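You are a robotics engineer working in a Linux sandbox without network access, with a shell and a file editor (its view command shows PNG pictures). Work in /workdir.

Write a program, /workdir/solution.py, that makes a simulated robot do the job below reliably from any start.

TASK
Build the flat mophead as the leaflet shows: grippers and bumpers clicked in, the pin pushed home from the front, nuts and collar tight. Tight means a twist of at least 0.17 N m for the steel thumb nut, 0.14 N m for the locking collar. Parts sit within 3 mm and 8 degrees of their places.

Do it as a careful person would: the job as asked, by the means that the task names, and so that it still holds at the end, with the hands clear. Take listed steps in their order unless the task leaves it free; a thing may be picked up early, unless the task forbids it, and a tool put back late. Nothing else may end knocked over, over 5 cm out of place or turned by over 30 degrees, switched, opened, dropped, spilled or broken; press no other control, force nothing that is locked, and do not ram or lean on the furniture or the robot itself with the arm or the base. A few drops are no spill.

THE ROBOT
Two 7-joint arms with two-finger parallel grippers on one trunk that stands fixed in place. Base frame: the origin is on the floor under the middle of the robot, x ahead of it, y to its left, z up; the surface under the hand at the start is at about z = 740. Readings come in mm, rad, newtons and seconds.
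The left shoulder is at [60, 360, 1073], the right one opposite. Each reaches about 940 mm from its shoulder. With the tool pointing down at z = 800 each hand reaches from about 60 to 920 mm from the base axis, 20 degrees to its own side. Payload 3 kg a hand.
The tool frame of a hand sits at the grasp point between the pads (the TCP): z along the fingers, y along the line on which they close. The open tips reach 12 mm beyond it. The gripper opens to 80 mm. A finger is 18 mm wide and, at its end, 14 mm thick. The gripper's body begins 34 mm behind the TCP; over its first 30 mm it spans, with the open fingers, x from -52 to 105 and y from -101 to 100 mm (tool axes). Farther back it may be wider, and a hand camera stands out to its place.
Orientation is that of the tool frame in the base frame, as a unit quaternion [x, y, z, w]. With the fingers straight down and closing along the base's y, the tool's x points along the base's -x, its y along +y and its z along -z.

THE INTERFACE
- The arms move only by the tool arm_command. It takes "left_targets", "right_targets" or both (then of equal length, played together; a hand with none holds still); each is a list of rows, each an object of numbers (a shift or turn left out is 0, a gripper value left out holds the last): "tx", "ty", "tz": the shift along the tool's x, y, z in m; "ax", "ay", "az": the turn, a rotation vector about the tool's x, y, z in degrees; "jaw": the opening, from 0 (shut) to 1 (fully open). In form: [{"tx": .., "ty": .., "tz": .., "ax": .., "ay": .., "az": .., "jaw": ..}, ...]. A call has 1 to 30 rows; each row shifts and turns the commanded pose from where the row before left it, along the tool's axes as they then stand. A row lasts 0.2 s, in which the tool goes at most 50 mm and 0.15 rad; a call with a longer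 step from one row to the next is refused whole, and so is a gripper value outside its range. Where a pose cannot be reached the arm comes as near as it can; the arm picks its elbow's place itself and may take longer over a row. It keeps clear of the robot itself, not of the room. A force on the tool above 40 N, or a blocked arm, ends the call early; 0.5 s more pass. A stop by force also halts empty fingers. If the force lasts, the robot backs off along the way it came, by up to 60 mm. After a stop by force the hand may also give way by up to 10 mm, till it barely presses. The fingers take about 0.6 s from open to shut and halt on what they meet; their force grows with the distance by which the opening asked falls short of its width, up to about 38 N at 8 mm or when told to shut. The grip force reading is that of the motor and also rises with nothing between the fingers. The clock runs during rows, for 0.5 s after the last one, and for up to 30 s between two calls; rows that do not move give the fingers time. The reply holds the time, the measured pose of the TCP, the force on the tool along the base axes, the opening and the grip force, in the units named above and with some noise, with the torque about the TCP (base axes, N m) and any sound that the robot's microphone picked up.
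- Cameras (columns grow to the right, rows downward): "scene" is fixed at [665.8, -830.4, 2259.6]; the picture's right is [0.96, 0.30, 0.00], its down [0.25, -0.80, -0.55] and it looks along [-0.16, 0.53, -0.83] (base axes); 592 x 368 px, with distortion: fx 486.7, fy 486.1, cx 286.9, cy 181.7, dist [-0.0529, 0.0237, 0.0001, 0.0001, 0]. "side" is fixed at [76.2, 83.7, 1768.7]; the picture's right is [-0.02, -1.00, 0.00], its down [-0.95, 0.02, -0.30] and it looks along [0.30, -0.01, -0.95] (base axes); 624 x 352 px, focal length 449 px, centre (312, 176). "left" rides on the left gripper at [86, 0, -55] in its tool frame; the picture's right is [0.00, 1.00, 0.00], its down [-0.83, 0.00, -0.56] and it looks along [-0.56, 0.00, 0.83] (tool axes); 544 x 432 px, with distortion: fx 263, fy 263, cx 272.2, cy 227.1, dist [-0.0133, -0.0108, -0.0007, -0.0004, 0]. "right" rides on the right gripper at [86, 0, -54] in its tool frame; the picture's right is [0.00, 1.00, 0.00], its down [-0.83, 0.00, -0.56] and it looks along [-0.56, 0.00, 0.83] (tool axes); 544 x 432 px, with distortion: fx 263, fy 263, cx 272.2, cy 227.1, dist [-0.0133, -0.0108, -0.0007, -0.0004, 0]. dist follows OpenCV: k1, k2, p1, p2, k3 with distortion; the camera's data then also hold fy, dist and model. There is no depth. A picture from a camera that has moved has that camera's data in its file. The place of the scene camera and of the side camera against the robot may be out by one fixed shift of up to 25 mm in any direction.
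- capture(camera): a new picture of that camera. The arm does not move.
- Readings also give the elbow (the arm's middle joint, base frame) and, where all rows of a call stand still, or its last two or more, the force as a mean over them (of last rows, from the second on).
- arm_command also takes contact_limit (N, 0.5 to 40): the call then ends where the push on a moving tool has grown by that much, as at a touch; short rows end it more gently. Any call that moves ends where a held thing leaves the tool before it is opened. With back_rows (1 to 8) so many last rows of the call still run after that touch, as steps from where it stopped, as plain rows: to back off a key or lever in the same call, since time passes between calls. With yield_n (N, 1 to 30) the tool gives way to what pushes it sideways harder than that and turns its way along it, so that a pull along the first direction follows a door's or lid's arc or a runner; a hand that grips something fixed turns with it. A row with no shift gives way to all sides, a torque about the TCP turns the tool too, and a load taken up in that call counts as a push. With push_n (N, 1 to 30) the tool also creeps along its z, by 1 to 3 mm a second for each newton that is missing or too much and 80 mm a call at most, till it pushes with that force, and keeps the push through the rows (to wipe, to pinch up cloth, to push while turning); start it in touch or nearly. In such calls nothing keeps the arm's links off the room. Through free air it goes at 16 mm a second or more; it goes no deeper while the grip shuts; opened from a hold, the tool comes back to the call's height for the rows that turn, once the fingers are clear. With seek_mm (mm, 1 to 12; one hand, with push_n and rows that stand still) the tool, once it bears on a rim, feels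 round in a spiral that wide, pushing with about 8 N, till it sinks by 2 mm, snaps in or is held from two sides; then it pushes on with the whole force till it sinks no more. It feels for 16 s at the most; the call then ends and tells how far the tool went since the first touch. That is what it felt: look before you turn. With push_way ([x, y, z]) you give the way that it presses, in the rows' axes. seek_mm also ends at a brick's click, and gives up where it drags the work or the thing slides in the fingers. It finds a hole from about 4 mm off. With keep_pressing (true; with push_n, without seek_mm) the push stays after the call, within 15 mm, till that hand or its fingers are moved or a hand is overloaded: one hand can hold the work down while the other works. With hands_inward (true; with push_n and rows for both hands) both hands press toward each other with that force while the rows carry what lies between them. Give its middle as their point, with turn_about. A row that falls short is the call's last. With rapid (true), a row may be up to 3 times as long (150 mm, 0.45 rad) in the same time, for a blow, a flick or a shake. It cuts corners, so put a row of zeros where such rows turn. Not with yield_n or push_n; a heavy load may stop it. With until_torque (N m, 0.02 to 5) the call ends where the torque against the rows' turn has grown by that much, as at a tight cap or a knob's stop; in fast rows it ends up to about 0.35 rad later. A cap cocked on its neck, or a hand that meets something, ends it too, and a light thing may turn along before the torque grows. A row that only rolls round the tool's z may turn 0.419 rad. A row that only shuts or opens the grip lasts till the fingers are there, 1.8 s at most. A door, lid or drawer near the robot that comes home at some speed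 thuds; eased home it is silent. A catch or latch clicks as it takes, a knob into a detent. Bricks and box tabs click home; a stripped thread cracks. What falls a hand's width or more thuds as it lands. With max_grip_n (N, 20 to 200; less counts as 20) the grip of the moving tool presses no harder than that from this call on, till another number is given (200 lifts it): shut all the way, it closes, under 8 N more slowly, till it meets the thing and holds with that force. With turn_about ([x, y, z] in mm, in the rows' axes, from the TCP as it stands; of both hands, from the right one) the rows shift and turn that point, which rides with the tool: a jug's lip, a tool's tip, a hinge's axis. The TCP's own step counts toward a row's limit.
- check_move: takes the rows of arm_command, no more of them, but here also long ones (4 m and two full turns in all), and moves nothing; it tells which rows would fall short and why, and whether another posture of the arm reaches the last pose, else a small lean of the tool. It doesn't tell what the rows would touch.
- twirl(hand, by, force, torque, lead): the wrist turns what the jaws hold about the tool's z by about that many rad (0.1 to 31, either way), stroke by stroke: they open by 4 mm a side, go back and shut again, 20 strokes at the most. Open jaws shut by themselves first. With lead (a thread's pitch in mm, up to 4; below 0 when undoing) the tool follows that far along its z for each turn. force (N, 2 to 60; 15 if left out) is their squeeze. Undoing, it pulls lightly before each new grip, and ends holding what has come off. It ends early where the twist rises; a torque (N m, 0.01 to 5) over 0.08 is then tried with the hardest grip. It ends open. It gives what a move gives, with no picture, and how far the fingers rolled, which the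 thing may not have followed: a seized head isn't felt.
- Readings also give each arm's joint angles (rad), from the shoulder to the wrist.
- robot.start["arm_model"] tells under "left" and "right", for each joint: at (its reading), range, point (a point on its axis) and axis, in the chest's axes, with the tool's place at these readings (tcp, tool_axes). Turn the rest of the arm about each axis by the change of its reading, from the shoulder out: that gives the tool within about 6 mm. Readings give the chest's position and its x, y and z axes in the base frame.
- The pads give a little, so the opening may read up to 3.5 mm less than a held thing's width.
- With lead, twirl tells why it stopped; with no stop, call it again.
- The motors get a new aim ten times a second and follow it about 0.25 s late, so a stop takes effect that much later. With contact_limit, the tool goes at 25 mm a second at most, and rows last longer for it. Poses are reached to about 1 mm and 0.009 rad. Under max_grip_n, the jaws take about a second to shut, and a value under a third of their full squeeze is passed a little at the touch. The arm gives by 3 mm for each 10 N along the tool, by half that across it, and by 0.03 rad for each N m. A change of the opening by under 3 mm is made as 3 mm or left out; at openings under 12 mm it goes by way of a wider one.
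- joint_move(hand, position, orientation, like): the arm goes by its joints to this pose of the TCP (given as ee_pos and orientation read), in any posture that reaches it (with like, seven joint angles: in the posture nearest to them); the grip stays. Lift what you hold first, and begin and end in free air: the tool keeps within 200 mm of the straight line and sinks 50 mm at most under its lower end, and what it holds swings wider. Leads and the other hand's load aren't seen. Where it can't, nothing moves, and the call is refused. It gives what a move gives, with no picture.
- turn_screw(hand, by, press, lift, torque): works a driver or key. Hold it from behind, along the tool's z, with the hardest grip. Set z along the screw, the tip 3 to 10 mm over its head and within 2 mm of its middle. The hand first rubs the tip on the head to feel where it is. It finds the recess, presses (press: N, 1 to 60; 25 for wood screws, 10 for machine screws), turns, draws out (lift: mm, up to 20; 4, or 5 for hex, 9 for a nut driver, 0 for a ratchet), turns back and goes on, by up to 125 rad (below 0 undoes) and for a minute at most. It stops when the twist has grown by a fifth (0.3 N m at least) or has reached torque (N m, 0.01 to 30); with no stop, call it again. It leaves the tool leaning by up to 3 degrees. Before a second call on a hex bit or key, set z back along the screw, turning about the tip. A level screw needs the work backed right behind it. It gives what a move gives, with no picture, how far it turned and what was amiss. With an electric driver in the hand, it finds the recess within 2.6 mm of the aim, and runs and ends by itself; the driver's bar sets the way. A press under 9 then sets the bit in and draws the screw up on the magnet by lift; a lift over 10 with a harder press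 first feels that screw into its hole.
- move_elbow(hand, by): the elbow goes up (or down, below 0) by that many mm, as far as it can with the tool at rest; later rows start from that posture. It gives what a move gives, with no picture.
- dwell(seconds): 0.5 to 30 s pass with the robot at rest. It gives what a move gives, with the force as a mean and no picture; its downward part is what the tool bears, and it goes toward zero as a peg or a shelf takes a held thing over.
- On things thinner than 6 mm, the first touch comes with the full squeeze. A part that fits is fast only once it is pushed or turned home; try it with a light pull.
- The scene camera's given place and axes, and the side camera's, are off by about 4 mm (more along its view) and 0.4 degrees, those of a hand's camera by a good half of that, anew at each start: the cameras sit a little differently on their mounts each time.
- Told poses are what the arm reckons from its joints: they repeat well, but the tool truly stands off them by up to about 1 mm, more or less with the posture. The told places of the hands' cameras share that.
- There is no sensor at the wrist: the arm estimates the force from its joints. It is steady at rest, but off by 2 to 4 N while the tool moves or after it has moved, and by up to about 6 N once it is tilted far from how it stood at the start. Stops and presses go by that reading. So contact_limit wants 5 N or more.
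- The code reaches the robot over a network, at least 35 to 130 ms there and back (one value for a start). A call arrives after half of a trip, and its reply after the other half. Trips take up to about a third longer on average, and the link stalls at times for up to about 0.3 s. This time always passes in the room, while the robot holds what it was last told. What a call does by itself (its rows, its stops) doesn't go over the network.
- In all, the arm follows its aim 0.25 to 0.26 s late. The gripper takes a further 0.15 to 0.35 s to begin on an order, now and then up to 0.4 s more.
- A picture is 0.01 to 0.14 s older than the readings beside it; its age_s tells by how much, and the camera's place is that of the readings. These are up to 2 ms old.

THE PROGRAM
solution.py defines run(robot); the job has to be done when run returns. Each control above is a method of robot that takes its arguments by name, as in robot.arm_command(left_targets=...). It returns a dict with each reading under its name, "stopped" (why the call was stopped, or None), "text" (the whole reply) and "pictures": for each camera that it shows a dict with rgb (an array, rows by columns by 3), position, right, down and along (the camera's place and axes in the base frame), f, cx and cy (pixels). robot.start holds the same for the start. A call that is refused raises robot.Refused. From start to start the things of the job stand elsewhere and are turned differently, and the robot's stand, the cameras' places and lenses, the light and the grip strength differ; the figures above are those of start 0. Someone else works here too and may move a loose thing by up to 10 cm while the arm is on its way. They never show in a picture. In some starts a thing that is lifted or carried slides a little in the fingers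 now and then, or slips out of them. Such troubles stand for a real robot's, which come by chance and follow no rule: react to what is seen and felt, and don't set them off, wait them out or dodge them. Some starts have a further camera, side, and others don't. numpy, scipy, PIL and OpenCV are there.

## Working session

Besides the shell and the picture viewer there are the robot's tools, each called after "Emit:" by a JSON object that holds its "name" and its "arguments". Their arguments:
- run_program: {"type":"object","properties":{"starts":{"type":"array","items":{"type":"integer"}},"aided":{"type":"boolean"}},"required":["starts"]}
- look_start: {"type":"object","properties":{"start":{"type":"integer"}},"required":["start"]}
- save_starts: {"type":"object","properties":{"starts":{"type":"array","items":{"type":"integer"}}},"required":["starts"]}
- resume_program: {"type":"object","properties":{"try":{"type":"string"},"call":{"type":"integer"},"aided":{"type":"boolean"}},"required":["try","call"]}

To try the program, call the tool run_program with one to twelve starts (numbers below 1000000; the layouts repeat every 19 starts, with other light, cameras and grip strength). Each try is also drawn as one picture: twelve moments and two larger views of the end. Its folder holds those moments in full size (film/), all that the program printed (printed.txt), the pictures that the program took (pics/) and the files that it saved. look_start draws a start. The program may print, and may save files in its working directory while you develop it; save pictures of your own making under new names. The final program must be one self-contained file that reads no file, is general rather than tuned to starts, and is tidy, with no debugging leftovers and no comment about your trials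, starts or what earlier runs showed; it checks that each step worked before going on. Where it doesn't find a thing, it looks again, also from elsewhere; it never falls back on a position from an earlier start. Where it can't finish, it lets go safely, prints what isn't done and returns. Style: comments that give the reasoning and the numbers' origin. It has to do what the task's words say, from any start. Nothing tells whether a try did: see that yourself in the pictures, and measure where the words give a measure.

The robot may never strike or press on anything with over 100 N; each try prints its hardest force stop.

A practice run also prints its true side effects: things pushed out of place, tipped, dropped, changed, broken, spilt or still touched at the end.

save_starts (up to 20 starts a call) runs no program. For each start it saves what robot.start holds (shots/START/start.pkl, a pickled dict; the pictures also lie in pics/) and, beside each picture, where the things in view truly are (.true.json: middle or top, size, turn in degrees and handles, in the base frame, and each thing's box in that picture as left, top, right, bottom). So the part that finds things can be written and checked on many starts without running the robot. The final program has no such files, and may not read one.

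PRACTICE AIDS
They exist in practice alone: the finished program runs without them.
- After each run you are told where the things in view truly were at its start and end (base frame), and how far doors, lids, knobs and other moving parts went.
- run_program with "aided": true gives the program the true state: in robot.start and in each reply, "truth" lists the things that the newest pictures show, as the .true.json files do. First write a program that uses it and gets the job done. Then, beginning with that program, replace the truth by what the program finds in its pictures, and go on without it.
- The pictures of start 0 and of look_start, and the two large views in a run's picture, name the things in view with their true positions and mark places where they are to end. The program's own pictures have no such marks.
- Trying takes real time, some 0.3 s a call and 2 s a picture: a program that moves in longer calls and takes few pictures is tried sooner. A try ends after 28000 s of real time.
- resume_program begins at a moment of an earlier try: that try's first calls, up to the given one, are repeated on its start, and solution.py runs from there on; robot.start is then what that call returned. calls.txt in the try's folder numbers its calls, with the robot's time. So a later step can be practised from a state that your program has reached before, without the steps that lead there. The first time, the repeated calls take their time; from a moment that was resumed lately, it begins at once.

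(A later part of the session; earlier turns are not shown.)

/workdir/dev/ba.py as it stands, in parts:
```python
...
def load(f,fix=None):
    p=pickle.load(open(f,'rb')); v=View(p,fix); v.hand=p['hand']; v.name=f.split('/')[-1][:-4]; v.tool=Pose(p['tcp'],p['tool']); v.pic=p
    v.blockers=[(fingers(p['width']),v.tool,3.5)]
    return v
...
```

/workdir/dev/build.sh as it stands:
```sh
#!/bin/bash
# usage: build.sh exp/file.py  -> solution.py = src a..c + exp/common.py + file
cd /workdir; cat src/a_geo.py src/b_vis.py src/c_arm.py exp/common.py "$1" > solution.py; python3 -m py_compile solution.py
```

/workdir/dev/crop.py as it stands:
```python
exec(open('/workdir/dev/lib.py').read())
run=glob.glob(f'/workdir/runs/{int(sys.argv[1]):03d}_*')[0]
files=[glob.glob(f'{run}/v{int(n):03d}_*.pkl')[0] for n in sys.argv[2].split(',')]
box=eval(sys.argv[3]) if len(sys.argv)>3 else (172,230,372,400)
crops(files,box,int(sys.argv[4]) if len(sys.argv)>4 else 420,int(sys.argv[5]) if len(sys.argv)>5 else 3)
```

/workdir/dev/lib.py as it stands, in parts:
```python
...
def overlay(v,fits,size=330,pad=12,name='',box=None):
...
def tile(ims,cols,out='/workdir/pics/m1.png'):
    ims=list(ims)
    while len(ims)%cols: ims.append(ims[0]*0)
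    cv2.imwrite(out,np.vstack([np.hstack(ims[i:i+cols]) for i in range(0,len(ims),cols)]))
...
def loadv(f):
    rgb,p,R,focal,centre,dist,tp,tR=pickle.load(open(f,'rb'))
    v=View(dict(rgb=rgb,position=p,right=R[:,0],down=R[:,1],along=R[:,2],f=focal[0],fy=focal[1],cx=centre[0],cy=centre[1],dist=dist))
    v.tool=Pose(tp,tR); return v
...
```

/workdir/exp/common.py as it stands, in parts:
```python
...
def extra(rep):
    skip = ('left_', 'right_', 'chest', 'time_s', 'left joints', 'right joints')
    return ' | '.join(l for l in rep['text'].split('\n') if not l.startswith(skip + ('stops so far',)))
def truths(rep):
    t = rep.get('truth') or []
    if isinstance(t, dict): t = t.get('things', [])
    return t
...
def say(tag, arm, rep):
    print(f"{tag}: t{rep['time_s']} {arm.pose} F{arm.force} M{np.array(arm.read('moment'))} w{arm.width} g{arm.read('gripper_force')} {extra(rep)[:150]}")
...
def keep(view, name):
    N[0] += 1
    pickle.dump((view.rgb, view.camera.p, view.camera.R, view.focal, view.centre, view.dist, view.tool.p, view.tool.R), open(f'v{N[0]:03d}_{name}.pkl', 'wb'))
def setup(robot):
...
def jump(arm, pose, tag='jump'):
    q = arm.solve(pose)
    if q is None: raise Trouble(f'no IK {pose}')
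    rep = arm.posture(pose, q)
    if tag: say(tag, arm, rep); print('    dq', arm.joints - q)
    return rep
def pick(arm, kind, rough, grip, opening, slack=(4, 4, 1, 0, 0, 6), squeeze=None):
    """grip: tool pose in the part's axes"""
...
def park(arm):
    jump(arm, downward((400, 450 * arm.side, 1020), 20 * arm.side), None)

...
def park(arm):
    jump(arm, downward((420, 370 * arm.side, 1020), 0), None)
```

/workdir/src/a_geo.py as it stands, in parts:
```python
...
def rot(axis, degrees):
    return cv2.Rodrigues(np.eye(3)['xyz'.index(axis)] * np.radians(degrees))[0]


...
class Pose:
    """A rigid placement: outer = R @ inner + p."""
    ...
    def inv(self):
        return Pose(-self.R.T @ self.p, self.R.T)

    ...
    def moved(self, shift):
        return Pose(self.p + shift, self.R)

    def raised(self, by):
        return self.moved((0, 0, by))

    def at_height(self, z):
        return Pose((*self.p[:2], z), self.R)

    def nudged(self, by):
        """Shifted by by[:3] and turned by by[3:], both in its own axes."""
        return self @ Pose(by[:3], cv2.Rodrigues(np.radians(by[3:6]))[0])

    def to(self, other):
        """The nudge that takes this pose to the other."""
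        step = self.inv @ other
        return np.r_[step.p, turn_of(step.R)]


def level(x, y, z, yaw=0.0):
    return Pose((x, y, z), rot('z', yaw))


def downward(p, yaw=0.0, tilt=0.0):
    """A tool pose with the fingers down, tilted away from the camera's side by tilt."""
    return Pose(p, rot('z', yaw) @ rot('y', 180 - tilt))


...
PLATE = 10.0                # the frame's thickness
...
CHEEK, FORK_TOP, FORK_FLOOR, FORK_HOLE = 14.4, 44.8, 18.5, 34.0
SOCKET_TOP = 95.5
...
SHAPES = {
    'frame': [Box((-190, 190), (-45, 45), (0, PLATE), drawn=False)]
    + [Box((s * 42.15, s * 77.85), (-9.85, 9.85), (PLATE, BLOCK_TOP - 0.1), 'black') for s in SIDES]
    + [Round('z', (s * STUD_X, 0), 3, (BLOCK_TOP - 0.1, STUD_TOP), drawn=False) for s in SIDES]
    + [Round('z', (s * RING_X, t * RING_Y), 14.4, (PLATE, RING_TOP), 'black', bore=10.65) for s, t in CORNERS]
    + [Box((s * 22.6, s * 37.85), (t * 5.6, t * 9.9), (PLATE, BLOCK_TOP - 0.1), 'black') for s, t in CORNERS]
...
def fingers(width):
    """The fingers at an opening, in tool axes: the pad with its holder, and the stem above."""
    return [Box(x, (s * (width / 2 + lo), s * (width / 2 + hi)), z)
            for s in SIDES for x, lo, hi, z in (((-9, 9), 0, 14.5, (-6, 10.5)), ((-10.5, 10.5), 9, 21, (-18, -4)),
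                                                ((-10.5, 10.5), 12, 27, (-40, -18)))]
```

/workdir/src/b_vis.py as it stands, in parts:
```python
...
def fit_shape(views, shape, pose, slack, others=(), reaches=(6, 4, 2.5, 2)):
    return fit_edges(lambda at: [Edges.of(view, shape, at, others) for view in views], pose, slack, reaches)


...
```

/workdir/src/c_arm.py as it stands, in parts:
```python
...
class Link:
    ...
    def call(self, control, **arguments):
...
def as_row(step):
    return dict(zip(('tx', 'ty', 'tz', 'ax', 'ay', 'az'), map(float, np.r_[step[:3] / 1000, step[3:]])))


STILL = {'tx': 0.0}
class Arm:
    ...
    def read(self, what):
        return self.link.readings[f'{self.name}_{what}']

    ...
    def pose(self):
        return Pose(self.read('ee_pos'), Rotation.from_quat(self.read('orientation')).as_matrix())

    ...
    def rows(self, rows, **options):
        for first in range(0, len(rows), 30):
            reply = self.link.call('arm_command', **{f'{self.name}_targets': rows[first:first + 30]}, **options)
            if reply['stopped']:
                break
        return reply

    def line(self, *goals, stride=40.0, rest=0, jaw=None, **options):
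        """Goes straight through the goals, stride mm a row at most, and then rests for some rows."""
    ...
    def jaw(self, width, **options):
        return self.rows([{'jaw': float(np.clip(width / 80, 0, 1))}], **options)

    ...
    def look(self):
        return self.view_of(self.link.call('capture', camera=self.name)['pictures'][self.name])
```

View /workdir/pics/m1.png

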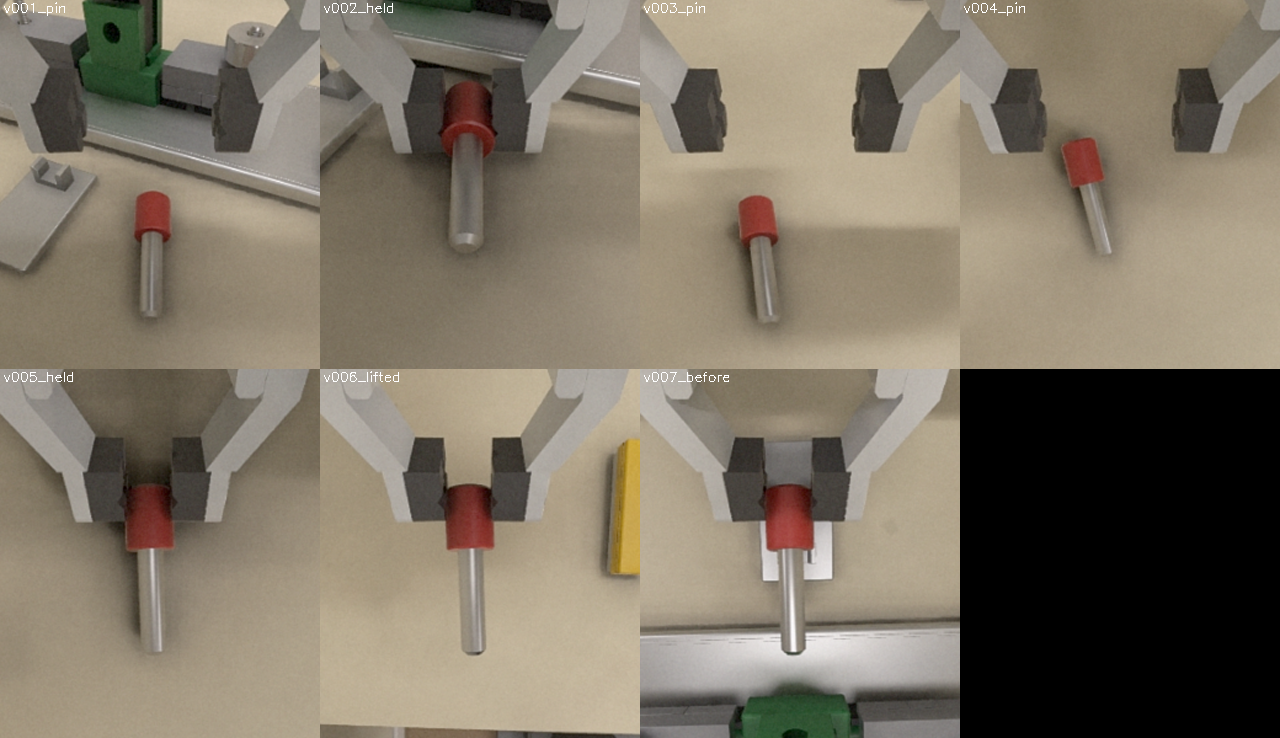

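```bash
cd /workdir; cat > dev/t9.py <<'E'
exec(open('/workdir/dev/lib.py').read())
ih=Pose(*pickle.load(open('/workdir/runs/020_start11/inhand.pkl','rb')))
ims=[]
for n in ('v002_held','v005_held','v006_lifted','v007_before'):
    v=loadv(f'/workdir/runs/020_start11/{n}.pkl'); v.hand=[(fingers(13.5),v.tool,1.5)]
    g=v.tool@ih if n!='v002_held' else Pose((395.6,-46.1,747.3),rot('z',-157.2)@rot('y',5.2))
    fs=[fit_shape([v],SHAPES['pin'],g.nudged(np.array([dx,0,0,0,0,dz])),(2,2,1,0,1,3)) for dx in (-2,0,2,4) for dz in (-3,0,3)]
    f=max(fs,key=lambda f:f.share)
    print(n,f.pose,f.share,f.spread,(v.tool.inv@f.pose).p,ih.to(v.tool.inv@f.pose)); ims.append(overlay(v,[f],400))
    if n=='v005_held': pickle.dump(((v.tool.inv@f.pose).p,(v.tool.inv@f.pose).R),open('/workdir/exp/ih.pkl','wb'))
tile(ims,4)
E
python3 dev/t9.py
cat > exp/e11.py <<'E'
START = 11
def run(robot):
    link, L, R = setup(robot)
    arm = L
    inhand = Pose(*pickle.load(open('/workdir/exp/ih.pkl', 'rb')))
    fork = level(486.3, 8, 750, -90)
    seat = level(0, -CHEEK, FORK_HOLE, 90)
    def at(gap): return fork @ seat @ Pose((-gap, 0, 0)) @ inhand.inv
    def tell():
        rep = link.call('capture', camera='left')
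        print('    ', [(t['name'][-5:], t['centre'], t['yaw'], t['tilt']) for t in truths(rep) if t['name'][-3:] in ('pin', 'ame', 'ket', 'ork')])
    for gap in (52, 42):
        arm.line(at(gap), rest=1)
        v = arm.look(); keep(v, 'before')
        fp = fit_shape([v], SHAPES['pin'], v.tool @ inhand, (1, 1, 0.3, 0, 0.3, 1))
        ff = fit_shape([v], SHAPES['fork'], fork, (2, 2, 1, 0.3, 0.3, 1), [(SHAPES['pin'], fp.pose), (SHAPES['socket'], fork @ level(0, 0, FORK_FLOOR))])
        print('pin', inhand.to(v.tool.inv @ fp.pose), fp.share, 'fork', ff.pose, ff.share, ff.count, ff.spread)
        inhand = v.tool.inv @ fp.pose; fork = level(*ff.pose.p, ff.pose.yaw)
    arm.line(at(36), rest=1)
    def where(): return ((fork @ seat).inv @ arm.pose @ inhand).p
    print(where())
    say('in', arm, arm.line(at(-3), stride=1.5, contact_limit=5)); print(where()); tell(); keep(arm.look(), 'in')
    say('in', arm, arm.line(at(-3), stride=1.5, contact_limit=8)); print(where()); tell(); keep(arm.look(), 'in')
E
dev/build.sh exp/e11.py
```

```text
v002_held (395.5, -46.2, 747.7; yaw -157.2, lean 5.1) 0.9295098781585693 [0.34 0.07 0.32 0.   0.44 0.21] [8.94 0.21 6.42] [ -5.39  -0.29   9.31  -0.72 -40.39  -1.11]
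v005_held (436.4, 302.3, 748.1; yaw -176.6, lean 5.2) 0.8218234181404114 [0.06 0.08 0.44 0.   0.65 0.3 ] [10.08 -0.38 19.2 ] [ 4.5   0.05  1.12  0.   -0.24  0.12]
v006_lifted (436.6, 301.9, 898.9; yaw -176.5, lean 5.1) 0.9801980257034302 [0.06 0.07 0.38 0.   0.62 0.23] [10.32 -0.42 19.11] [ 4.62  0.09  1.35 -0.01 -0.3   0.22]
v007_before (408.4, 8.9, 785.5; yaw 0.1, lean 0.7) 0.8408498167991638 [0.06 0.07 0.38 0.   0.68 0.25] [10.53 -0.43 19.2 ] [ 4.83  0.1   1.44  0.01 -0.43  0.33]
```

Emit:
{"name": "resume_program", "arguments": {"try": "runs/020_start11", "call": 306, "aided": true}}

```text
start 11: the program ran to its end; ended at 683 s after 11 calls; force stops 0; side effects: head pin is still touched; picture: runs/021_start11/film.png
truly, at the start (base frame, mm): bare mop frame middle [500.0, 8.0, 766.0], turned -86.0 degrees; saddle clamp middle [613.0, 186.0, 748.0], turned 28.0 degrees; saddle clamp middle [605.0, 82.0, 748.0], turned -60.0 degrees; swivel fork middle [552.0, 406.0, 762.0], turned 141.0 degrees; pole socket middle [658.0, -37.0, 788.0], turned -1.0 degrees; pivot pin middle [388.0, -49.0, 747.0], turned 113.0 degrees; cloth gripper middle [377.0, 309.0, 747.0], turned 91.0 degrees; cloth gripper middle [393.0, 174.0, 747.0], turned 121.0 degrees; cloth gripper middle [456.0, 340.0, 747.0], turned 116.0 degrees; cloth gripper middle [454.0, 268.0, 747.0], turned 112.0 degrees; end bumper middle [600.0, 313.0, 748.0], turned -91.0 degrees; steel thumb nut middle [400.0, -122.0, 747.0], turned 97.0 degrees; end bumper middle [625.0, -303.0, 748.0], turned -105.0 degrees; steel thumb nut middle [416.0, -343.0, 747.0], turned 142.0 degrees; locking collar middle [654.0, -103.0, 751.0], turned 97.0 degrees; pin rest middle [392.0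, 10.0, 747.0], turned -90.0 degrees
truly, at the end (base frame, mm): bare mop frame middle [488.0, 8.0, 766.0], turned -90.0 degrees; saddle clamp middle [489.0, -44.0, 766.0], turned -90.0 degrees; saddle clamp middle [488.0, 60.0, 766.0], turned 90.0 degrees; swivel fork middle [489.0, 7.0, 773.0], turned 90.0 degrees; pole socket middle [490.0, 7.0, 816.0], turned 90.0 degrees; pivot pin middle [473.0, 7.0, 784.0], turned -72.0 degrees; cloth gripper middle [513.0, -116.0, 758.0], turned 91.0 degrees; cloth gripper middle [465.0, -116.0, 758.0], turned 119.0 degrees; cloth gripper middle [512.0, 132.0, 758.0], turned 112.0 degrees; cloth gripper middle [464.0, 132.0, 758.0], turned 108.0 degrees; end bumper middle [487.0, 184.0, 758.0], turned -90.0 degrees; steel thumb nut middle [489.0, -56.0, 781.0], turned -26.0 degrees; end bumper middle [489.0, -168.0, 758.0], turned -90.0 degrees; steel thumb nut middle [416.0, -343.0, 747.0], turned 142.0 degrees; locking collar middle [654.0, -103.0, 751.0], turned 97.0 degrees; pin rest middle [392.0, 10.0, 747.0], turned -90.0 degrees
pin [ 0.93  0.15  0.17  0.   -0.08  0.11] 0.8304821848869324 fork (487.1, 8.2, 750.1; yaw -89.6, lean 0.2) 0.6803799271583557 87 [0.12 0.2  0.44 0.19 0.23 0.3 ]
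pin [-0.14  0.28  0.16 -0.   -0.03  0.03] 0.9388981461524963 fork (487.2, 8.4, 750.1; yaw -89.8, lean 0.2) 0.6290322542190552 78 [0.14 0.2  0.52 0.19 0.24 0.32]
[-36.25  -0.22  -0.68]
in: t680.7 (442.5, 7.2, 790.1; yaw 178.7, lean 45.0) F[-3.1  2.   0.1] M[-0.09  0.05 -0.17] w13.5 g40.1 stopped in row 22 (left hand): the force on the tool changed by as much as was asked; the commanded pose now lies on the row's line, as far along as t
[-8.83 -0.79 -0.13]
     [('frame', [487.0, 8.0, 766.0], -90.0, 0), (' fork', [487.0, 8.0, 773.0], 90.0, 1), ('ocket', [488.0, 7.0, 817.0], 90.0, 2), ('t pin', [471.0, 7.0, 784.0], -67.0, 81)]
in: t682.6 (444.7, 7.1, 790.6; yaw 178.7, lean 45.0) F[-1.9  1.1 -0.5] M[ 0.01  0.06 -0.1 ] w13.5 g40.0 stopped in row 5 (left hand): the force on the tool changed by as much as was asked; the commanded pose now lies on the row's line, as far along as th
[-6.64 -0.9   0.37]
     [('frame', [488.0, 8.0, 766.0], -90.0, 0), (' fork', [489.0, 7.0, 773.0], 90.0, 1), ('ocket', [490.0, 7.0, 816.0], 90.0, 1), ('t pin', [473.0, 7.0, 784.0], -72.0, 81)]
```

```bash
cd /workdir; tail -11 runs/021_start11/calls.txt | tr '\n' ';'; cat > exp/e12.py <<'E'
START = 11
def run(robot):
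    link, L, R = setup(robot)
    arm = L
    inhand = Pose(*pickle.load(open('/workdir/exp/ih.pkl', 'rb'))).nudged(np.array([0.8, 0.4, 0.3, 0, 0, 0]))
    fork = level(487.2, 8.4, 750, -89.8)
    frame = level(487, 8, 740, -90)
    seat = level(0, -CHEEK, FORK_HOLE, 90)
    def at(gap): return fork @ seat @ Pose((-gap, 0, 0)) @ inhand.inv
    def where(): return ((fork @ seat).inv @ arm.pose @ inhand).p
    def tell():
        rep = link.call('capture', camera='left')
        print('    ', where(), [(t['name'][-5:], t['centre'], t['yaw'], t['tilt']) for t in truths(rep) if t['name'][-3:] in ('pin', 'ame', 'ket', 'ork')])
    R.jaw(0)
    press = downward(frame((128, 22, 25 + 12)), 180)
    jump(R, press.raised(120), 'helper'); say('low', R, R.line(press.raised(4)))
    say('touch', R, R.line(press.raised(-4), stride=1.5, contact_limit=5))
    say('press', R, R.rows([STILL] * 8, push_n=30, keep_pressing=True))
    tell()
    way = (inhand.R[:, 0]).tolist()
    for n in (4, 8, 12, 16, 20, 25):
        rep = arm.rows([STILL] * 8, push_n=n, push_way=way)
        say(f'push {n}', arm, rep); print('    R', R.pose, R.force); tell()
        if 'heard' in rep['text']: break
    keep(arm.look(), 'in')
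E
dev/build.sh exp/e12.py
```

```text
307 673.1 s arm_command;308 673.3 s capture;309 674.5 s arm_command;310 674.7 s capture;311 675.8 s arm_command;312 680.7 s arm_command;313 680.9 s capture;314 681.0 s capture;315 682.6 s arm_command;316 682.7 s capture;317 682.9 s capture;
```

Emit:
{"name": "resume_program", "arguments": {"try": "runs/021_start11", "call": 312, "aided": true}}

```text
start 11: the program ran to its end; ended at 706 s after 19 calls; force stops 0; side effects: head grip is still touched; head pin is still touched; picture: runs/022_start11/film.png
truly, at the start (base frame, mm): bare mop frame middle [500.0, 8.0, 766.0], turned -86.0 degrees; saddle clamp middle [613.0, 186.0, 748.0], turned 28.0 degrees; saddle clamp middle [605.0, 82.0, 748.0], turned -60.0 degrees; swivel fork middle [552.0, 406.0, 762.0], turned 141.0 degrees; pole socket middle [658.0, -37.0, 788.0], turned -1.0 degrees; pivot pin middle [388.0, -49.0, 747.0], turned 113.0 degrees; cloth gripper middle [377.0, 309.0, 747.0], turned 91.0 degrees; cloth gripper middle [393.0, 174.0, 747.0], turned 121.0 degrees; cloth gripper middle [456.0, 340.0, 747.0], turned 116.0 degrees; cloth gripper middle [454.0, 268.0, 747.0], turned 112.0 degrees; end bumper middle [600.0, 313.0, 748.0], turned -91.0 degrees; steel thumb nut middle [400.0, -122.0, 747.0], turned 97.0 degrees; end bumper middle [625.0, -303.0, 748.0], turned -105.0 degrees; steel thumb nut middle [416.0, -343.0, 747.0], turned 142.0 degrees; locking collar middle [654.0, -103.0, 751.0], turned 97.0 degrees; pin rest middle [392.0, 10.0, 747.0], turned -90.0 degrees
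truly, at the end (base frame, mm): bare mop frame middle [502.0, 9.0, 766.0], turned -94.0 degrees; saddle clamp middle [498.0, -43.0, 766.0], turned -94.0 degrees; saddle clamp middle [505.0, 61.0, 766.0], turned 88.0 degrees; swivel fork middle [503.0, 9.0, 773.0], turned 86.0 degrees; pole socket middle [506.0, 8.0, 817.0], turned 86.0 degrees; pivot pin middle [496.0, 8.0, 785.0], turned -94.0 degrees; cloth gripper middle [517.0, -116.0, 758.0], turned 89.0 degrees; cloth gripper middle [470.0, -113.0, 758.0], turned 115.0 degrees; cloth gripper middle [533.0, 131.0, 758.0], turned 108.0 degrees; cloth gripper middle [486.0, 135.0, 758.0], turned 104.0 degrees; end bumper middle [513.0, 185.0, 758.0], turned -94.0 degrees; steel thumb nut middle [497.0, -55.0, 781.0], turned -31.0 degrees; end bumper middle [490.0, -166.0, 758.0], turned -94.0 degrees; steel thumb nut middle [416.0, -343.0, 747.0], turned 142.0 degrees; locking collar middle [654.0, -103.0, 751.0], turned 97.0 degrees; pin rest middle [392.0, 10.0, 747.0], turned -90.0 degrees
 777.0; yaw 179.9, lean 0.3) F[-9.  -5.2 28.6] M[-0.32  0.27  0.26] w0.0 g30.7 
     [-9.   -0.71  0.06] [('frame', [487.0, 8.0, 766.0], -90.0, 0), (' fork', [487.0, 8.0, 773.0], 90.0, 0), ('ocket', [486.0, 7.0, 816.0], 90.0, 2), ('t pin', [471.0, 7.0, 784.0], -68.0, 81)]
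push 4: t694.0 (443.2, 7.2, 790.2; yaw 178.9, lean 45.0) F[-3.9  2.4  0.9] M[ 0.04  0.09 -0.12] w13.5 g40.2 
    R (510.0, -119.2, 777.0; yaw 179.9, lean 0.3) [-8.8 -5.3 29.4]
     [-8.1  -0.75  0.06] [('frame', [487.0, 8.0, 766.0], -90.0, 0), (' fork', [488.0, 8.0, 773.0], 90.0, 1), ('ocket', [488.0, 7.0, 817.0], 90.0, 1), ('t pin', [472.0, 7.0, 784.0], -68.0, 81)]
push 8: t696.4 (443.8, 7.3, 790.6; yaw 178.8, lean 44.9) F[-7.4  2.6  2.7] M[ 0.02  0.25 -0.02] w13.5 g39.7 
    R (510.1, -119.3, 777.0; yaw 179.8, lean 0.4) [-6.8 -3.7 28.3]
     [-7.51 -0.68  0.42] [('frame', [487.0, 8.0, 766.0], -90.0, 0), (' fork', [488.0, 8.0, 773.0], 90.0, 2), ('ocket', [489.0, 8.0, 817.0], 90.0, 0), ('t pin', [472.0, 7.0, 784.0], -72.0, 81)]
push 12: t698.8 (445.5, 7.2, 791.3; yaw 178.9, lean 44.7) F[-12.4   4.5   4.4] M[ 0.01  0.26 -0.03] w13.5 g40.9 
    R (510.5, -119.2, 777.0; yaw 179.8, lean 0.4) [-6.8 -3.9 30.2]
     [-5.84 -0.76  1.03] [('frame', [488.0, 9.0, 766.0], -90.0, 0), (' fork', [489.0, 8.0, 773.0], 90.0, 3), ('ocket', [491.0, 8.0, 817.0], 90.0, 2), ('t pin', [474.0, 7.0, 784.0], -79.0, 81)]
push 16: t701.1 (454.9, 7.5, 791.7; yaw 178.9, lean 44.7) F[-13.1   5.1   5.1] M[-0.06  0.12 -0.04] w13.5 g39.8 
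    R (511.1, -119.4, 777.1; yaw 179.8, lean 0.5) [-5.7 -3.9 30. ]
     [ 3.56 -0.49  1.43] [('frame', [489.0, 9.0, 766.0], -90.0, 0), (' fork', [490.0, 8.0, 773.0], 90.0, 2), ('ocket', [492.0, 8.0, 816.0], 90.0, 2), ('t pin', [483.0, 7.0, 784.0], -84.0, 81)]
push 20: t703.5 (458.6, 8.2, 792.7; yaw 178.8, lean 44.7) F[-18.7   6.4   9.3] M[-0.05  0.1   0.04] w13.5 g39.7 
    R (512.4, -119.2, 777.1; yaw 179.7, lean 0.5) [-1.7 -3.1 27.5]
     [7.27 0.16 2.43] [('frame', [492.0, 9.0, 766.0], -91.0, 0), (' fork', [493.0, 8.0, 773.0], 89.0, 3), ('ocket', [496.0, 8.0, 817.0], 89.0, 3), ('t pin', [487.0, 8.0, 785.0], -92.0, 81)]
push 25: t705.9 (468.6, 9.1, 792.4; yaw 178.8, lean 44.7) F[-20.8  10.5  10.6] M[-0.08 -0.03  0.09] w13.5 g39.9 
    R (515.5, -119.7, 777.0; yaw 179.5, lean 0.9) [ 5.  -4.1 27.9]
     [17.27  1.06  2.13] [('frame', [501.0, 9.0, 766.0], -94.0, 0), (' fork', [503.0, 9.0, 773.0], 86.0, 4), ('ocket', [506.0, 8.0, 817.0], 86.0, 4), ('t pin', [496.0, 8.0, 785.0], -94.0, 80)]
```

```bash
cd /workdir; tail -19 runs/022_start11/calls.txt | tr '\n' ';'; cat > exp/e13.py <<'E'
START = 11
def run(robot):
    link, L, R = setup(robot)
    arm = L
    inhand = Pose(*pickle.load(open('/workdir/exp/ih.pkl', 'rb'))).nudged(np.array([0.8, 0.4, 0.3, 0, 0, 0]))
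    fork = level(487.2, 8.4, 750, -89.8)
    seat = level(0, -CHEEK, FORK_HOLE, 90)
    def where(): return ((fork @ seat).inv @ arm.pose @ inhand).p
    def tell(tag, rep):
        r = link.call('capture', camera='left')
        T = {t['name'][-3:]: t for t in truths(r)}
        print(tag, where(), arm.force, 'pin-fork', np.subtract(T['pin']['centre'], T['ork']['centre']), 'fork', T['ork']['centre'], T['ork']['tilt'], 'sock', T['ket']['tilt'], extra(rep)[:60])
    way = inhand.R[:, 0]
    keep(arm.look(), 'home')
    for d in [-2] * 9 + [2] * 9:
        tell(d, arm.rows([as_row(np.r_[way * d, 0, 0, 0])] + [STILL] * 2))
E
dev/build.sh exp/e13.py
```

```text
313 682.2 s arm_command;314 686.5 s joint_move;315 687.8 s arm_command;316 689.4 s arm_command;317 691.6 s arm_command;318 691.7 s capture;319 694.0 s arm_command;320 694.1 s capture;321 696.4 s arm_command;322 696.5 s capture;323 698.8 s arm_command;324 698.9 s capture;325 701.1 s arm_command;326 701.3 s capture;327 703.5 s arm_command;328 703.6 s capture;329 705.9 s arm_command;330 706.0 s capture;331 706.2 s capture;
```

Emit:
{"name": "resume_program", "arguments": {"try": "runs/022_start11", "call": 326, "aided": true}}

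```text
start 11: the program ran to its end; ended at 726 s after 37 calls; force stops 0; side effects: head grip is still touched; head pin is still touched; picture: runs/023_start11/film.png
truly, at the start (base frame, mm): bare mop frame middle [500.0, 8.0, 766.0], turned -86.0 degrees; saddle clamp middle [613.0, 186.0, 748.0], turned 28.0 degrees; saddle clamp middle [605.0, 82.0, 748.0], turned -60.0 degrees; swivel fork middle [552.0, 406.0, 762.0], turned 141.0 degrees; pole socket middle [658.0, -37.0, 788.0], turned -1.0 degrees; pivot pin middle [388.0, -49.0, 747.0], turned 113.0 degrees; cloth gripper middle [377.0, 309.0, 747.0], turned 91.0 degrees; cloth gripper middle [393.0, 174.0, 747.0], turned 121.0 degrees; cloth gripper middle [456.0, 340.0, 747.0], turned 116.0 degrees; cloth gripper middle [454.0, 268.0, 747.0], turned 112.0 degrees; end bumper middle [600.0, 313.0, 748.0], turned -91.0 degrees; steel thumb nut middle [400.0, -122.0, 747.0], turned 97.0 degrees; end bumper middle [625.0, -303.0, 748.0], turned -105.0 degrees; steel thumb nut middle [416.0, -343.0, 747.0], turned 142.0 degrees; locking collar middle [654.0, -103.0, 751.0], turned 97.0 degrees; pin rest middle [392.0, 10.0, 747.0], turned -90.0 degrees
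truly, at the end (base frame, mm): bare mop frame middle [490.0, 9.0, 766.0], turned -90.0 degrees; saddle clamp middle [490.0, -43.0, 766.0], turned -90.0 degrees; saddle clamp middle [490.0, 61.0, 766.0], turned 90.0 degrees; swivel fork middle [490.0, 8.0, 773.0], turned 90.0 degrees; pole socket middle [491.0, 7.0, 816.0], turned 90.0 degrees; pivot pin middle [483.0, 7.0, 784.0], turned -80.0 degrees; cloth gripper middle [514.0, -115.0, 758.0], turned 89.0 degrees; cloth gripper middle [466.0, -115.0, 758.0], turned 119.0 degrees; cloth gripper middle [513.0, 133.0, 758.0], turned 111.0 degrees; cloth gripper middle [465.0, 133.0, 758.0], turned 108.0 degrees; end bumper middle [489.0, 185.0, 758.0], turned -90.0 degrees; steel thumb nut middle [490.0, -55.0, 781.0], turned -27.0 degrees; end bumper middle [490.0, -167.0, 758.0], turned -90.0 degrees; steel thumb nut middle [416.0, -343.0, 747.0], turned 142.0 degrees; locking collar middle [654.0, -103.0, 751.0], turned 97.0 degrees; pin rest middle [392.0, 10.0, 747.0], turned -90.0 degrees
-2 [ 3.26 -0.35  1.32] [-8.9  3.7  5.3] pin-fork [-7. -1. 11.] fork [490.0, 8.0, 773.0] 2 sock 2 
-2 [ 3.16 -0.25  1.22] [-5.9  2.5  2.8] pin-fork [-7. -1. 11.] fork [490.0, 8.0, 773.0] 1 sock 1 
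-2 [ 2.99 -0.29  0.62] [-1.9  0.1  2.8] pin-fork [-7.  0. 11.] fork [489.0, 8.0, 772.0] 0 sock 0 
-2 [ 0.7  -0.28  0.56] [0.2 0.9 2.7] pin-fork [-8.  0. 10.] fork [488.0, 8.0, 773.0] 1 sock 1 
-2 [-1.   -0.27  0.36] [1.5 0.4 3. ] pin-fork [-10.   0.  10.] fork [488.0, 8.0, 773.0] 1 sock 1 
-2 [-3.2  -0.43  0.36] [1.7 1.9 3.5] pin-fork [-12.   0.  10.] fork [488.0, 8.0, 773.0] 2 sock 2 
-2 [-5.21 -0.09  0.42] [1.2 1.9 1.3] pin-fork [-15.   0.  11.] fork [489.0, 8.0, 772.0] 0 sock 0 
-2 [-7.21 -0.38  0.32] [0.4 2.  0.8] pin-fork [-17.   0.  11.] fork [489.0, 8.0, 772.0] 0 sock 0 
-2 [-9.2  -0.07  0.06] [0.5 1.1 3. ] pin-fork [-19.   0.  11.] fork [489.0, 8.0, 772.0] 0 sock 0 
2 [-7.61 -0.09  0.32] [-2.   2.5  0.4] pin-fork [-17.  -1.  10.] fork [489.0, 8.0, 773.0] 1 sock 1 
2 [-5.5  -0.09  0.16] [-2.5  2.1  2.1] pin-fork [-16.   0.  11.] fork [490.0, 8.0, 772.0] 0 sock 0 
2 [-3.81 -0.37  0.62] [-2.5  3.2 -0.7] pin-fork [-14.  -1.  11.] fork [490.0, 8.0, 773.0] 1 sock 1 
2 [-1.8  -0.33  0.66] [-3.9  3.   1.5] pin-fork [-12.  -1.  11.] fork [490.0, 8.0, 773.0] 1 sock 1 
2 [ 0.2  -0.34  0.46] [-3.4  3.8  2.9] pin-fork [-10.   0.  11.] fork [490.0, 8.0, 773.0] 0 sock 0 
2 [ 1.9  -0.35  0.56] [-3.9  2.4  3.1] pin-fork [-9.  0. 11.] fork [490.0, 8.0, 773.0] 0 sock 0 
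2 [ 3.3  -0.19  0.66] [-4.9  4.1  3.8] pin-fork [-7. -1. 11.] fork [490.0, 8.0, 773.0] 0 sock 0 
2 [ 3.57 -0.19  0.67] [-8.5  5.5  4.5] pin-fork [-7. -1. 11.] fork [490.0, 8.0, 773.0] 1 sock 1 
2 [ 3.76 -0.3   0.73] [-12.3   5.6   6.1] pin-fork [-7. -1. 11.] fork [490.0, 8.0, 773.0] 1 sock 1
```

```bash
cd /workdir; tail -1 runs/023_start11/calls.txt; cat > exp/e14.py <<'E'
START = 11
def run(robot):
    link, L, R = setup(robot)
    inhand = Pose(*pickle.load(open('/workdir/exp/ih.pkl', 'rb')))
    way = inhand.R[:, 0]
    def tell(tag, hand='left'):
        r = link.call('capture', camera=hand)
        print('   ', tag, [(t['name'][-5:], t['centre'], t['yaw'], t['tilt']) for t in truths(r) if t['name'][-3:] in ('pin', 'ame', 'ket', 'ork', 'lar')])
    say('ease', L, L.rows([as_row(np.r_[way * -3, 0, 0, 0])] + [STILL] * 2)); tell('ease')
    L.jaw(30); tell('open')
    L.line(L.pose.moved((-30, 0, 0))); keep(L.look(), 'home'); tell('back')
    L.line(L.pose.moved((-30, 0, 150)))
    park(L)
    R.line(R.pose.raised(130)); tell('helper off', 'right')
    arm = R
    inhand = pick(arm, 'collar', level(654, -103, 740, 0), downward((0, 0, 19)), 65, (4, 4, 1, 0, 0, 0))
    socket = level(489, 8, 740 + PLATE + FORK_FLOOR, -90)
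    goal = socket @ level(0, 0, SOCKET_TOP, 90) @ inhand.inv
    arm.line(arm.pose.at_height(930))
    jump(arm, goal.raised(45), None)
    for h in (45, 12):
        arm.line(goal.raised(h), rest=1)
        v = arm.look(); keep(v, 'hover')
        fh = fit_shape([v], SHAPES['collar'], v.tool @ inhand, (1, 1, 0.5, 1, 1, 0))
        ff = fit_shape([v], SHAPES['socket'], socket, (3, 3, 1, 1, 1, 1), [(SHAPES['collar'], fh.pose), (SHAPES['fork'], socket @ level(0, 0, -FORK_FLOOR))])
        print('socket', ff.pose, ff.pose((0, 0, SOCKET_TOP)), round(ff.share, 2), ff.count, ff.spread, 'held', inhand.to(v.tool.inv @ fh.pose), round(fh.share, 2), fh.count, fh.spread)
        socket = ff.pose; inhand = v.tool.inv @ fh.pose
        goal = level(*socket((0, 0, SOCKET_TOP)), 0) @ inhand.inv
    print('goal', goal)
    arm.line(goal.raised(4), stride=3)
    say('touch', arm, arm.line(goal.raised(-18), stride=1, contact_limit=5)); tell('touch', 'right')
    keep(arm.look(), 'touch')
    for i in range(8):
        rep = link.call('twirl', hand='right', by=6.3, force=10, torque=0.2, lead=3)
        say('twirl', arm, rep); tell('', 'right')
        keep(arm.look(), 'twirl')
        if rep['stopped']: break
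E
dev/build.sh exp/e14.py
```

```text
363 726.3 s capture
```

Emit:
{"name": "resume_program", "arguments": {"try": "runs/023_start11", "call": 363, "aided": true}}

```text
start 11: the program ran to its end; ended at 860 s after 38 calls; force stops 0; side effects: none; picture: runs/024_start11/film.png
truly, at the start (base frame, mm): bare mop frame middle [500.0, 8.0, 766.0], turned -86.0 degrees; saddle clamp middle [613.0, 186.0, 748.0], turned 28.0 degrees; saddle clamp middle [605.0, 82.0, 748.0], turned -60.0 degrees; swivel fork middle [552.0, 406.0, 762.0], turned 141.0 degrees; pole socket middle [658.0, -37.0, 788.0], turned -1.0 degrees; pivot pin middle [388.0, -49.0, 747.0], turned 113.0 degrees; cloth gripper middle [377.0, 309.0, 747.0], turned 91.0 degrees; cloth gripper middle [393.0, 174.0, 747.0], turned 121.0 degrees; cloth gripper middle [456.0, 340.0, 747.0], turned 116.0 degrees; cloth gripper middle [454.0, 268.0, 747.0], turned 112.0 degrees; end bumper middle [600.0, 313.0, 748.0], turned -91.0 degrees; steel thumb nut middle [400.0, -122.0, 747.0], turned 97.0 degrees; end bumper middle [625.0, -303.0, 748.0], turned -105.0 degrees; steel thumb nut middle [416.0, -343.0, 747.0], turned 142.0 degrees; locking collar middle [654.0, -103.0, 751.0], turned 97.0 degrees; pin rest middle [392.0, 10.0, 747.0], turned -90.0 degrees
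truly, at the end (base frame, mm): bare mop frame middle [490.0, 9.0, 766.0], turned -90.0 degrees; saddle clamp middle [490.0, -43.0, 766.0], turned -90.0 degrees; saddle clamp middle [490.0, 61.0, 766.0], turned 90.0 degrees; swivel fork middle [490.0, 9.0, 772.0], turned 89.0 degrees; pole socket middle [490.0, 9.0, 816.0], turned 89.0 degrees; pivot pin middle [481.0, 8.0, 784.0], turned -77.0 degrees; cloth gripper middle [514.0, -115.0, 758.0], turned 89.0 degrees; cloth gripper middle [466.0, -115.0, 758.0], turned 119.0 degrees; cloth gripper middle [513.0, 133.0, 758.0], turned 111.0 degrees; cloth gripper middle [465.0, 133.0, 758.0], turned 108.0 degrees; end bumper middle [489.0, 185.0, 758.0], turned -90.0 degrees; steel thumb nut middle [490.0, -55.0, 781.0], turned -27.0 degrees; end bumper middle [490.0, -167.0, 758.0], turned -90.0 degrees; steel thumb nut middle [416.0, -343.0, 747.0], turned 142.0 degrees; locking collar middle [490.0, 9.0, 857.0], turned 100.0 degrees; pin rest middle [392.0, 10.0, 747.0], turned -90.0 degrees
-76.0, 79), ('ollar', [654.0, -103.0, 751.0], 97.0, 0)]
collar (654.0, -103.0, 740.0; yaw -0.0, lean 0.0) (653.7, -103.6, 739.0; yaw 0.0, lean 0.0) 0.91 105 [0.22 0.07 0.26 0.   0.   0.  ]
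down: t745.2 (653.4, -103.6, 759.5; yaw 0.2, lean 0.2) F[-0.1  0.1  1.3] M[ 0.04 -0.03  0.25] w64.4 g0.2 
shut: t747.0 (653.4, -103.5, 759.4; yaw 0.2, lean 0.2) F[-0.1  0.1  1.3] M[ 0.04 -0.04  0.25] w38.9 g40.1 
in hand (-0.6, -0.1, 20.1; yaw 0.2, lean 0.3) 0.96 75 [0.22 0.09 0.15 0.27 0.23 0.  ]
socket (489.0, 7.3, 768.6; yaw -90.0, lean 0.1) [488.8    7.29 864.12] 0.94 62 [0.3  0.9  0.59 0.71 0.24 1.  ] held [ 0.21 -0.17 -0.12  0.13 -0.27 -0.  ] 0.96 76 [0.21 0.08 0.15 0.57 0.27 0.  ]
socket (489.8, 7.3, 768.5; yaw -90.0, lean 0.3) [489.33   7.22 864.01] 0.96 50 [0.29 0.83 0.64 0.76 0.27 1.  ] held [-0.12  0.07  0.05 -0.09 -0.18  0.  ] 0.98 79 [0.22 0.09 0.15 0.57 0.27 0.  ]
goal (488.9, 7.4, 884.2; yaw 0.2, lean 0.7)
touch: t758.7 (489.5, 7.5, 874.7; yaw 0.2, lean 0.7) F[0.6 0.4 1.1] M[-0.05  0.1   0.16] w38.9 g39.8 stopped in row 17 (right hand): the force on the tool changed by as much as was asked; the commanded pose now lies on the row's line, as far along as 
    touch [('frame', [490.0, 9.0, 766.0], -90.0, 0), (' fork', [489.0, 9.0, 772.0], 90.0, 0), ('ocket', [489.0, 8.0, 816.0], 90.0, 0), ('t pin', [481.0, 8.0, 784.0], -77.0, 79), ('ollar', [490.0, 8.0, 866.0], 98.0, 0)]
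twirl: t790.0 (490.4, 7.8, 872.3; yaw -0.9, lean 0.6) F[0.4 0.2 0.7] M[0.1  0.13 0.18] w60.1 g0.0 fingers rolled: 6.301 | strokes: 4
     [('frame', [490.0, 9.0, 766.0], -90.0, 0), (' fork', [490.0, 9.0, 772.0], 89.0, 0), ('ocket', [490.0, 8.0, 816.0], 87.0, 0), ('t pin', [481.0, 8.0, 784.0], -77.0, 79), ('ollar', [490.0, 8.0, 863.0], 98.0, 0)]
twirl: t821.1 (490.2, 6.8, 870.5; yaw -1.7, lean 1.1) F[0.5 0.3 0.2] M[0.02 0.2  0.13] w59.7 g0.1 fingers rolled: 6.301 | strokes: 4
     [('frame', [490.0, 9.0, 766.0], -90.0, 0), (' fork', [490.0, 9.0, 772.0], 89.0, 0), ('ocket', [490.0, 9.0, 816.0], 87.0, 0), ('t pin', [481.0, 8.0, 784.0], -77.0, 79), ('ollar', [490.0, 9.0, 860.0], 101.0, 0)]
twirl: t860.1 (490.8, 6.7, 868.6; yaw 52.4, lean 1.1) F[ 0.1 -0.2 -0.4] M[0.21 0.09 0.19] w58.4 g0.0 fingers rolled: 5.568 | strokes: 5 | stopped: the twist at the wrist rose to the torque asked for
     [('frame', [490.0, 9.0, 766.0], -90.0, 0), (' fork', [490.0, 9.0, 772.0], 89.0, 0), ('ocket', [490.0, 9.0, 816.0], 89.0, 0), ('t pin', [481.0, 8.0, 784.0], -77.0, 79), ('ollar', [490.0, 9.0, 857.0], 100.0, 0)]
```

```bash
cd /workdir; head -6 runs/024_start11/printed.txt | cut -c1-260; tail -1 runs/024_start11/calls.txt;  python3 dev/crop.py 24 1,2,3,4,5,6,7,9 "(122,100,422,430)" 320 4
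cat > exp/e15.py <<'E'
START = 11
def run(robot):
    link, L, R = setup(robot)
    arm = R
    def tell():
        rep = link.call('capture', camera='right')
        print('    ', [(t['name'][-5:], t['centre'], t['yaw']) for t in truths(rep) if t['name'][-3:] in ('lar', 'ame', 'ket')])
    for tq in (0.2, 0.25, 0.3, 0.4, 0.5, 0.7):
        arm.line(downward((490, 8, 866), 30), rest=1)
        rep = link.call('twirl', hand='right', by=0.6, force=15, torque=tq, lead=3)
        say(f'twirl {tq}', arm, rep)
        tell()
E
dev/build.sh exp/e15.py
```

```text
ease: t727.5 (454.8, 7.7, 791.0; yaw 179.1, lean 44.9) F[-6.4  5.   3.5] M[-0.01 -0.08  0.09] w13.5 g39.9 
    ease [('frame', [490.0, 9.0, 766.0], -90.0, 0), (' fork', [490.0, 8.0, 773.0], 90.0, 1), ('ocket', [491.0, 7.0, 816.0], 90.0, 1), ('t pin', [483.0, 7.0, 784.0], -79.0, 81), ('ollar', [654.0, -103.0, 751.0], 97.0, 0)]
    open [('frame', [490.0, 9.0, 766.0], -90.0, 0), (' fork', [490.0, 8.0, 772.0], 90.0, 0), ('ocket', [490.0, 8.0, 816.0], 90.0, 0), ('t pin', [483.0, 8.0, 784.0], -76.0, 79), ('ollar', [654.0, -103.0, 751.0], 97.0, 0)]
    back [('frame', [490.0, 9.0, 766.0], -90.0, 0), (' fork', [490.0, 8.0, 772.0], 90.0, 0), ('ocket', [490.0, 8.0, 816.0], 90.0, 0), ('t pin', [483.0, 8.0, 784.0], -76.0, 79), ('ollar', [654.0, -103.0, 751.0], 97.0, 0)]
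    helper off [('frame', [490.0, 9.0, 766.0], -90.0, 0), (' fork', [490.0, 8.0, 772.0], 90.0, 0), ('ocket', [490.0, 8.0, 816.0], 90.0, 0), ('t pin', [483.0, 8.0, 784.0], -76.0, 79), ('ollar', [654.0, -103.0, 751.0], 97.0, 0)]
collar (654.0, -103.0, 740.0; yaw -0.0, lean 0.0) (653.7, -103.6, 739.0; yaw 0.0, lean 0.0) 0.91 105 [0.22 0.07 0.26 0.   0.   0.  ]
401 860.3 s capture
```

View /workdir/pics/m1.png

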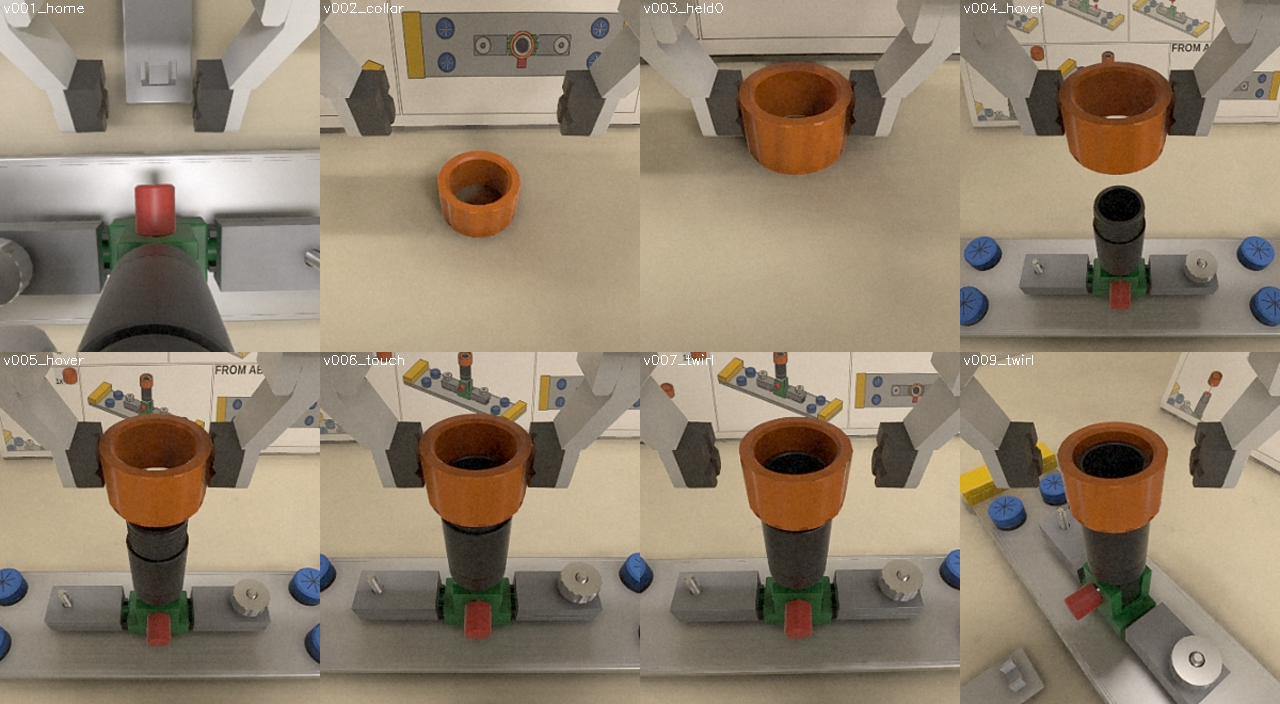

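Emit:
{"name": "resume_program", "arguments": {"try": "runs/024_start11", "call": 401, "aided": true}}

```text
start 11: the program ran to its end; ended at 934 s after 18 calls; force stops 0; side effects: none; picture: runs/025_start11/film.png
truly, at the start (base frame, mm): bare mop frame middle [500.0, 8.0, 766.0], turned -86.0 degrees; saddle clamp middle [613.0, 186.0, 748.0], turned 28.0 degrees; saddle clamp middle [605.0, 82.0, 748.0], turned -60.0 degrees; swivel fork middle [552.0, 406.0, 762.0], turned 141.0 degrees; pole socket middle [658.0, -37.0, 788.0], turned -1.0 degrees; pivot pin middle [388.0, -49.0, 747.0], turned 113.0 degrees; cloth gripper middle [377.0, 309.0, 747.0], turned 91.0 degrees; cloth gripper middle [393.0, 174.0, 747.0], turned 121.0 degrees; cloth gripper middle [456.0, 340.0, 747.0], turned 116.0 degrees; cloth gripper middle [454.0, 268.0, 747.0], turned 112.0 degrees; end bumper middle [600.0, 313.0, 748.0], turned -91.0 degrees; steel thumb nut middle [400.0, -122.0, 747.0], turned 97.0 degrees; end bumper middle [625.0, -303.0, 748.0], turned -105.0 degrees; steel thumb nut middle [416.0, -343.0, 747.0], turned 142.0 degrees; locking collar middle [654.0, -103.0, 751.0], turned 97.0 degrees; pin rest middle [392.0, 10.0, 747.0], turned -90.0 degrees
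truly, at the end (base frame, mm): bare mop frame middle [490.0, 9.0, 766.0], turned -90.0 degrees; saddle clamp middle [490.0, -43.0, 766.0], turned -90.0 degrees; saddle clamp middle [490.0, 61.0, 766.0], turned 90.0 degrees; swivel fork middle [490.0, 9.0, 772.0], turned 90.0 degrees; pole socket middle [490.0, 9.0, 816.0], turned 90.0 degrees; pivot pin middle [480.0, 9.0, 784.0], turned -76.0 degrees; cloth gripper middle [514.0, -115.0, 758.0], turned 89.0 degrees; cloth gripper middle [466.0, -115.0, 758.0], turned 119.0 degrees; cloth gripper middle [513.0, 133.0, 758.0], turned 111.0 degrees; cloth gripper middle [465.0, 133.0, 758.0], turned 108.0 degrees; end bumper middle [489.0, 185.0, 758.0], turned -90.0 degrees; steel thumb nut middle [490.0, -55.0, 781.0], turned -27.0 degrees; end bumper middle [490.0, -167.0, 758.0], turned -90.0 degrees; steel thumb nut middle [416.0, -343.0, 747.0], turned 142.0 degrees; locking collar middle [490.0, 9.0, 857.0], turned 96.0 degrees; pin rest middle [392.0, 10.0, 747.0], turned -90.0 degrees
twirl 0.2: t868.1 (490.0, 8.3, 865.7; yaw 15.2, lean 0.5) F[ 1.   0.6 -0.6] M[0.12 0.07 0.17] w58.7 g0.0 fingers rolled: 0.14 | strokes: 2 | stopped: the twist at the wrist rose to the torque asked for
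     [('frame', [490.0, 9.0, 766.0], -90.0), ('ocket', [489.0, 9.0, 816.0], 88.0), ('ollar', [489.0, 9.0, 857.0], 95.0)]
twirl 0.25: t883.9 (490.2, 8.5, 866.4; yaw 13.7, lean 0.2) F[1.3 1.9 0.2] M[-0.1   0.08  0.16] w60.1 g0.0 fingers rolled: 0.175 | strokes: 2 | stopped: the twist at the wrist rose to the torque asked for
     [('frame', [490.0, 9.0, 766.0], -90.0), ('ocket', [490.0, 9.0, 816.0], 87.0), ('ollar', [490.0, 9.0, 857.0], 94.0)]
twirl 0.3: t899.6 (489.9, 8.9, 866.3; yaw 13.7, lean 0.2) F[ 0.8 -0.7 -0.4] M[0.14 0.01 0.06] w60.1 g0.2 fingers rolled: 0.175 | strokes: 2 | stopped: the twist at the wrist rose to the torque asked for
     [('frame', [490.0, 9.0, 766.0], -90.0), ('ocket', [489.0, 9.0, 816.0], 88.0), ('ollar', [489.0, 9.0, 857.0], 95.0)]
twirl 0.4: t915.4 (490.1, 7.8, 866.4; yaw 7.6, lean 0.2) F[ 0.1 -1.  -0.2] M[0.15 0.06 0.03] w60.4 g0.0 fingers rolled: 0.262 | strokes: 2 | stopped: the twist at the wrist rose to the torque asked for
     [('frame', [490.0, 9.0, 766.0], -90.0), ('ocket', [490.0, 9.0, 816.0], 88.0), ('ollar', [490.0, 9.0, 857.0], 94.0)]
twirl 0.5: t924.5 (489.5, 8.2, 866.1; yaw -4.4, lean 0.1) F[ 0.1 -0.9 -0.3] M[ 0.11  0.16 -0.01] w60.4 g0.0 fingers rolled: 0.593 | strokes: 1
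     [('frame', [490.0, 9.0, 766.0], -90.0), ('ocket', [490.0, 8.0, 816.0], 89.0), ('ollar', [490.0, 8.0, 857.0], 96.0)]
twirl 0.7: t933.6 (490.9, 8.4, 866.3; yaw -4.2, lean 0.3) F[0.  0.5 0.2] M[-0.03  0.22  0.09] w60.4 g0.1 fingers rolled: 0.593 | strokes: 1
     [('frame', [490.0, 9.0, 766.0], -90.0), ('ocket', [490.0, 9.0, 816.0], 90.0), ('ollar', [490.0, 9.0, 857.0], 96.0)]
```

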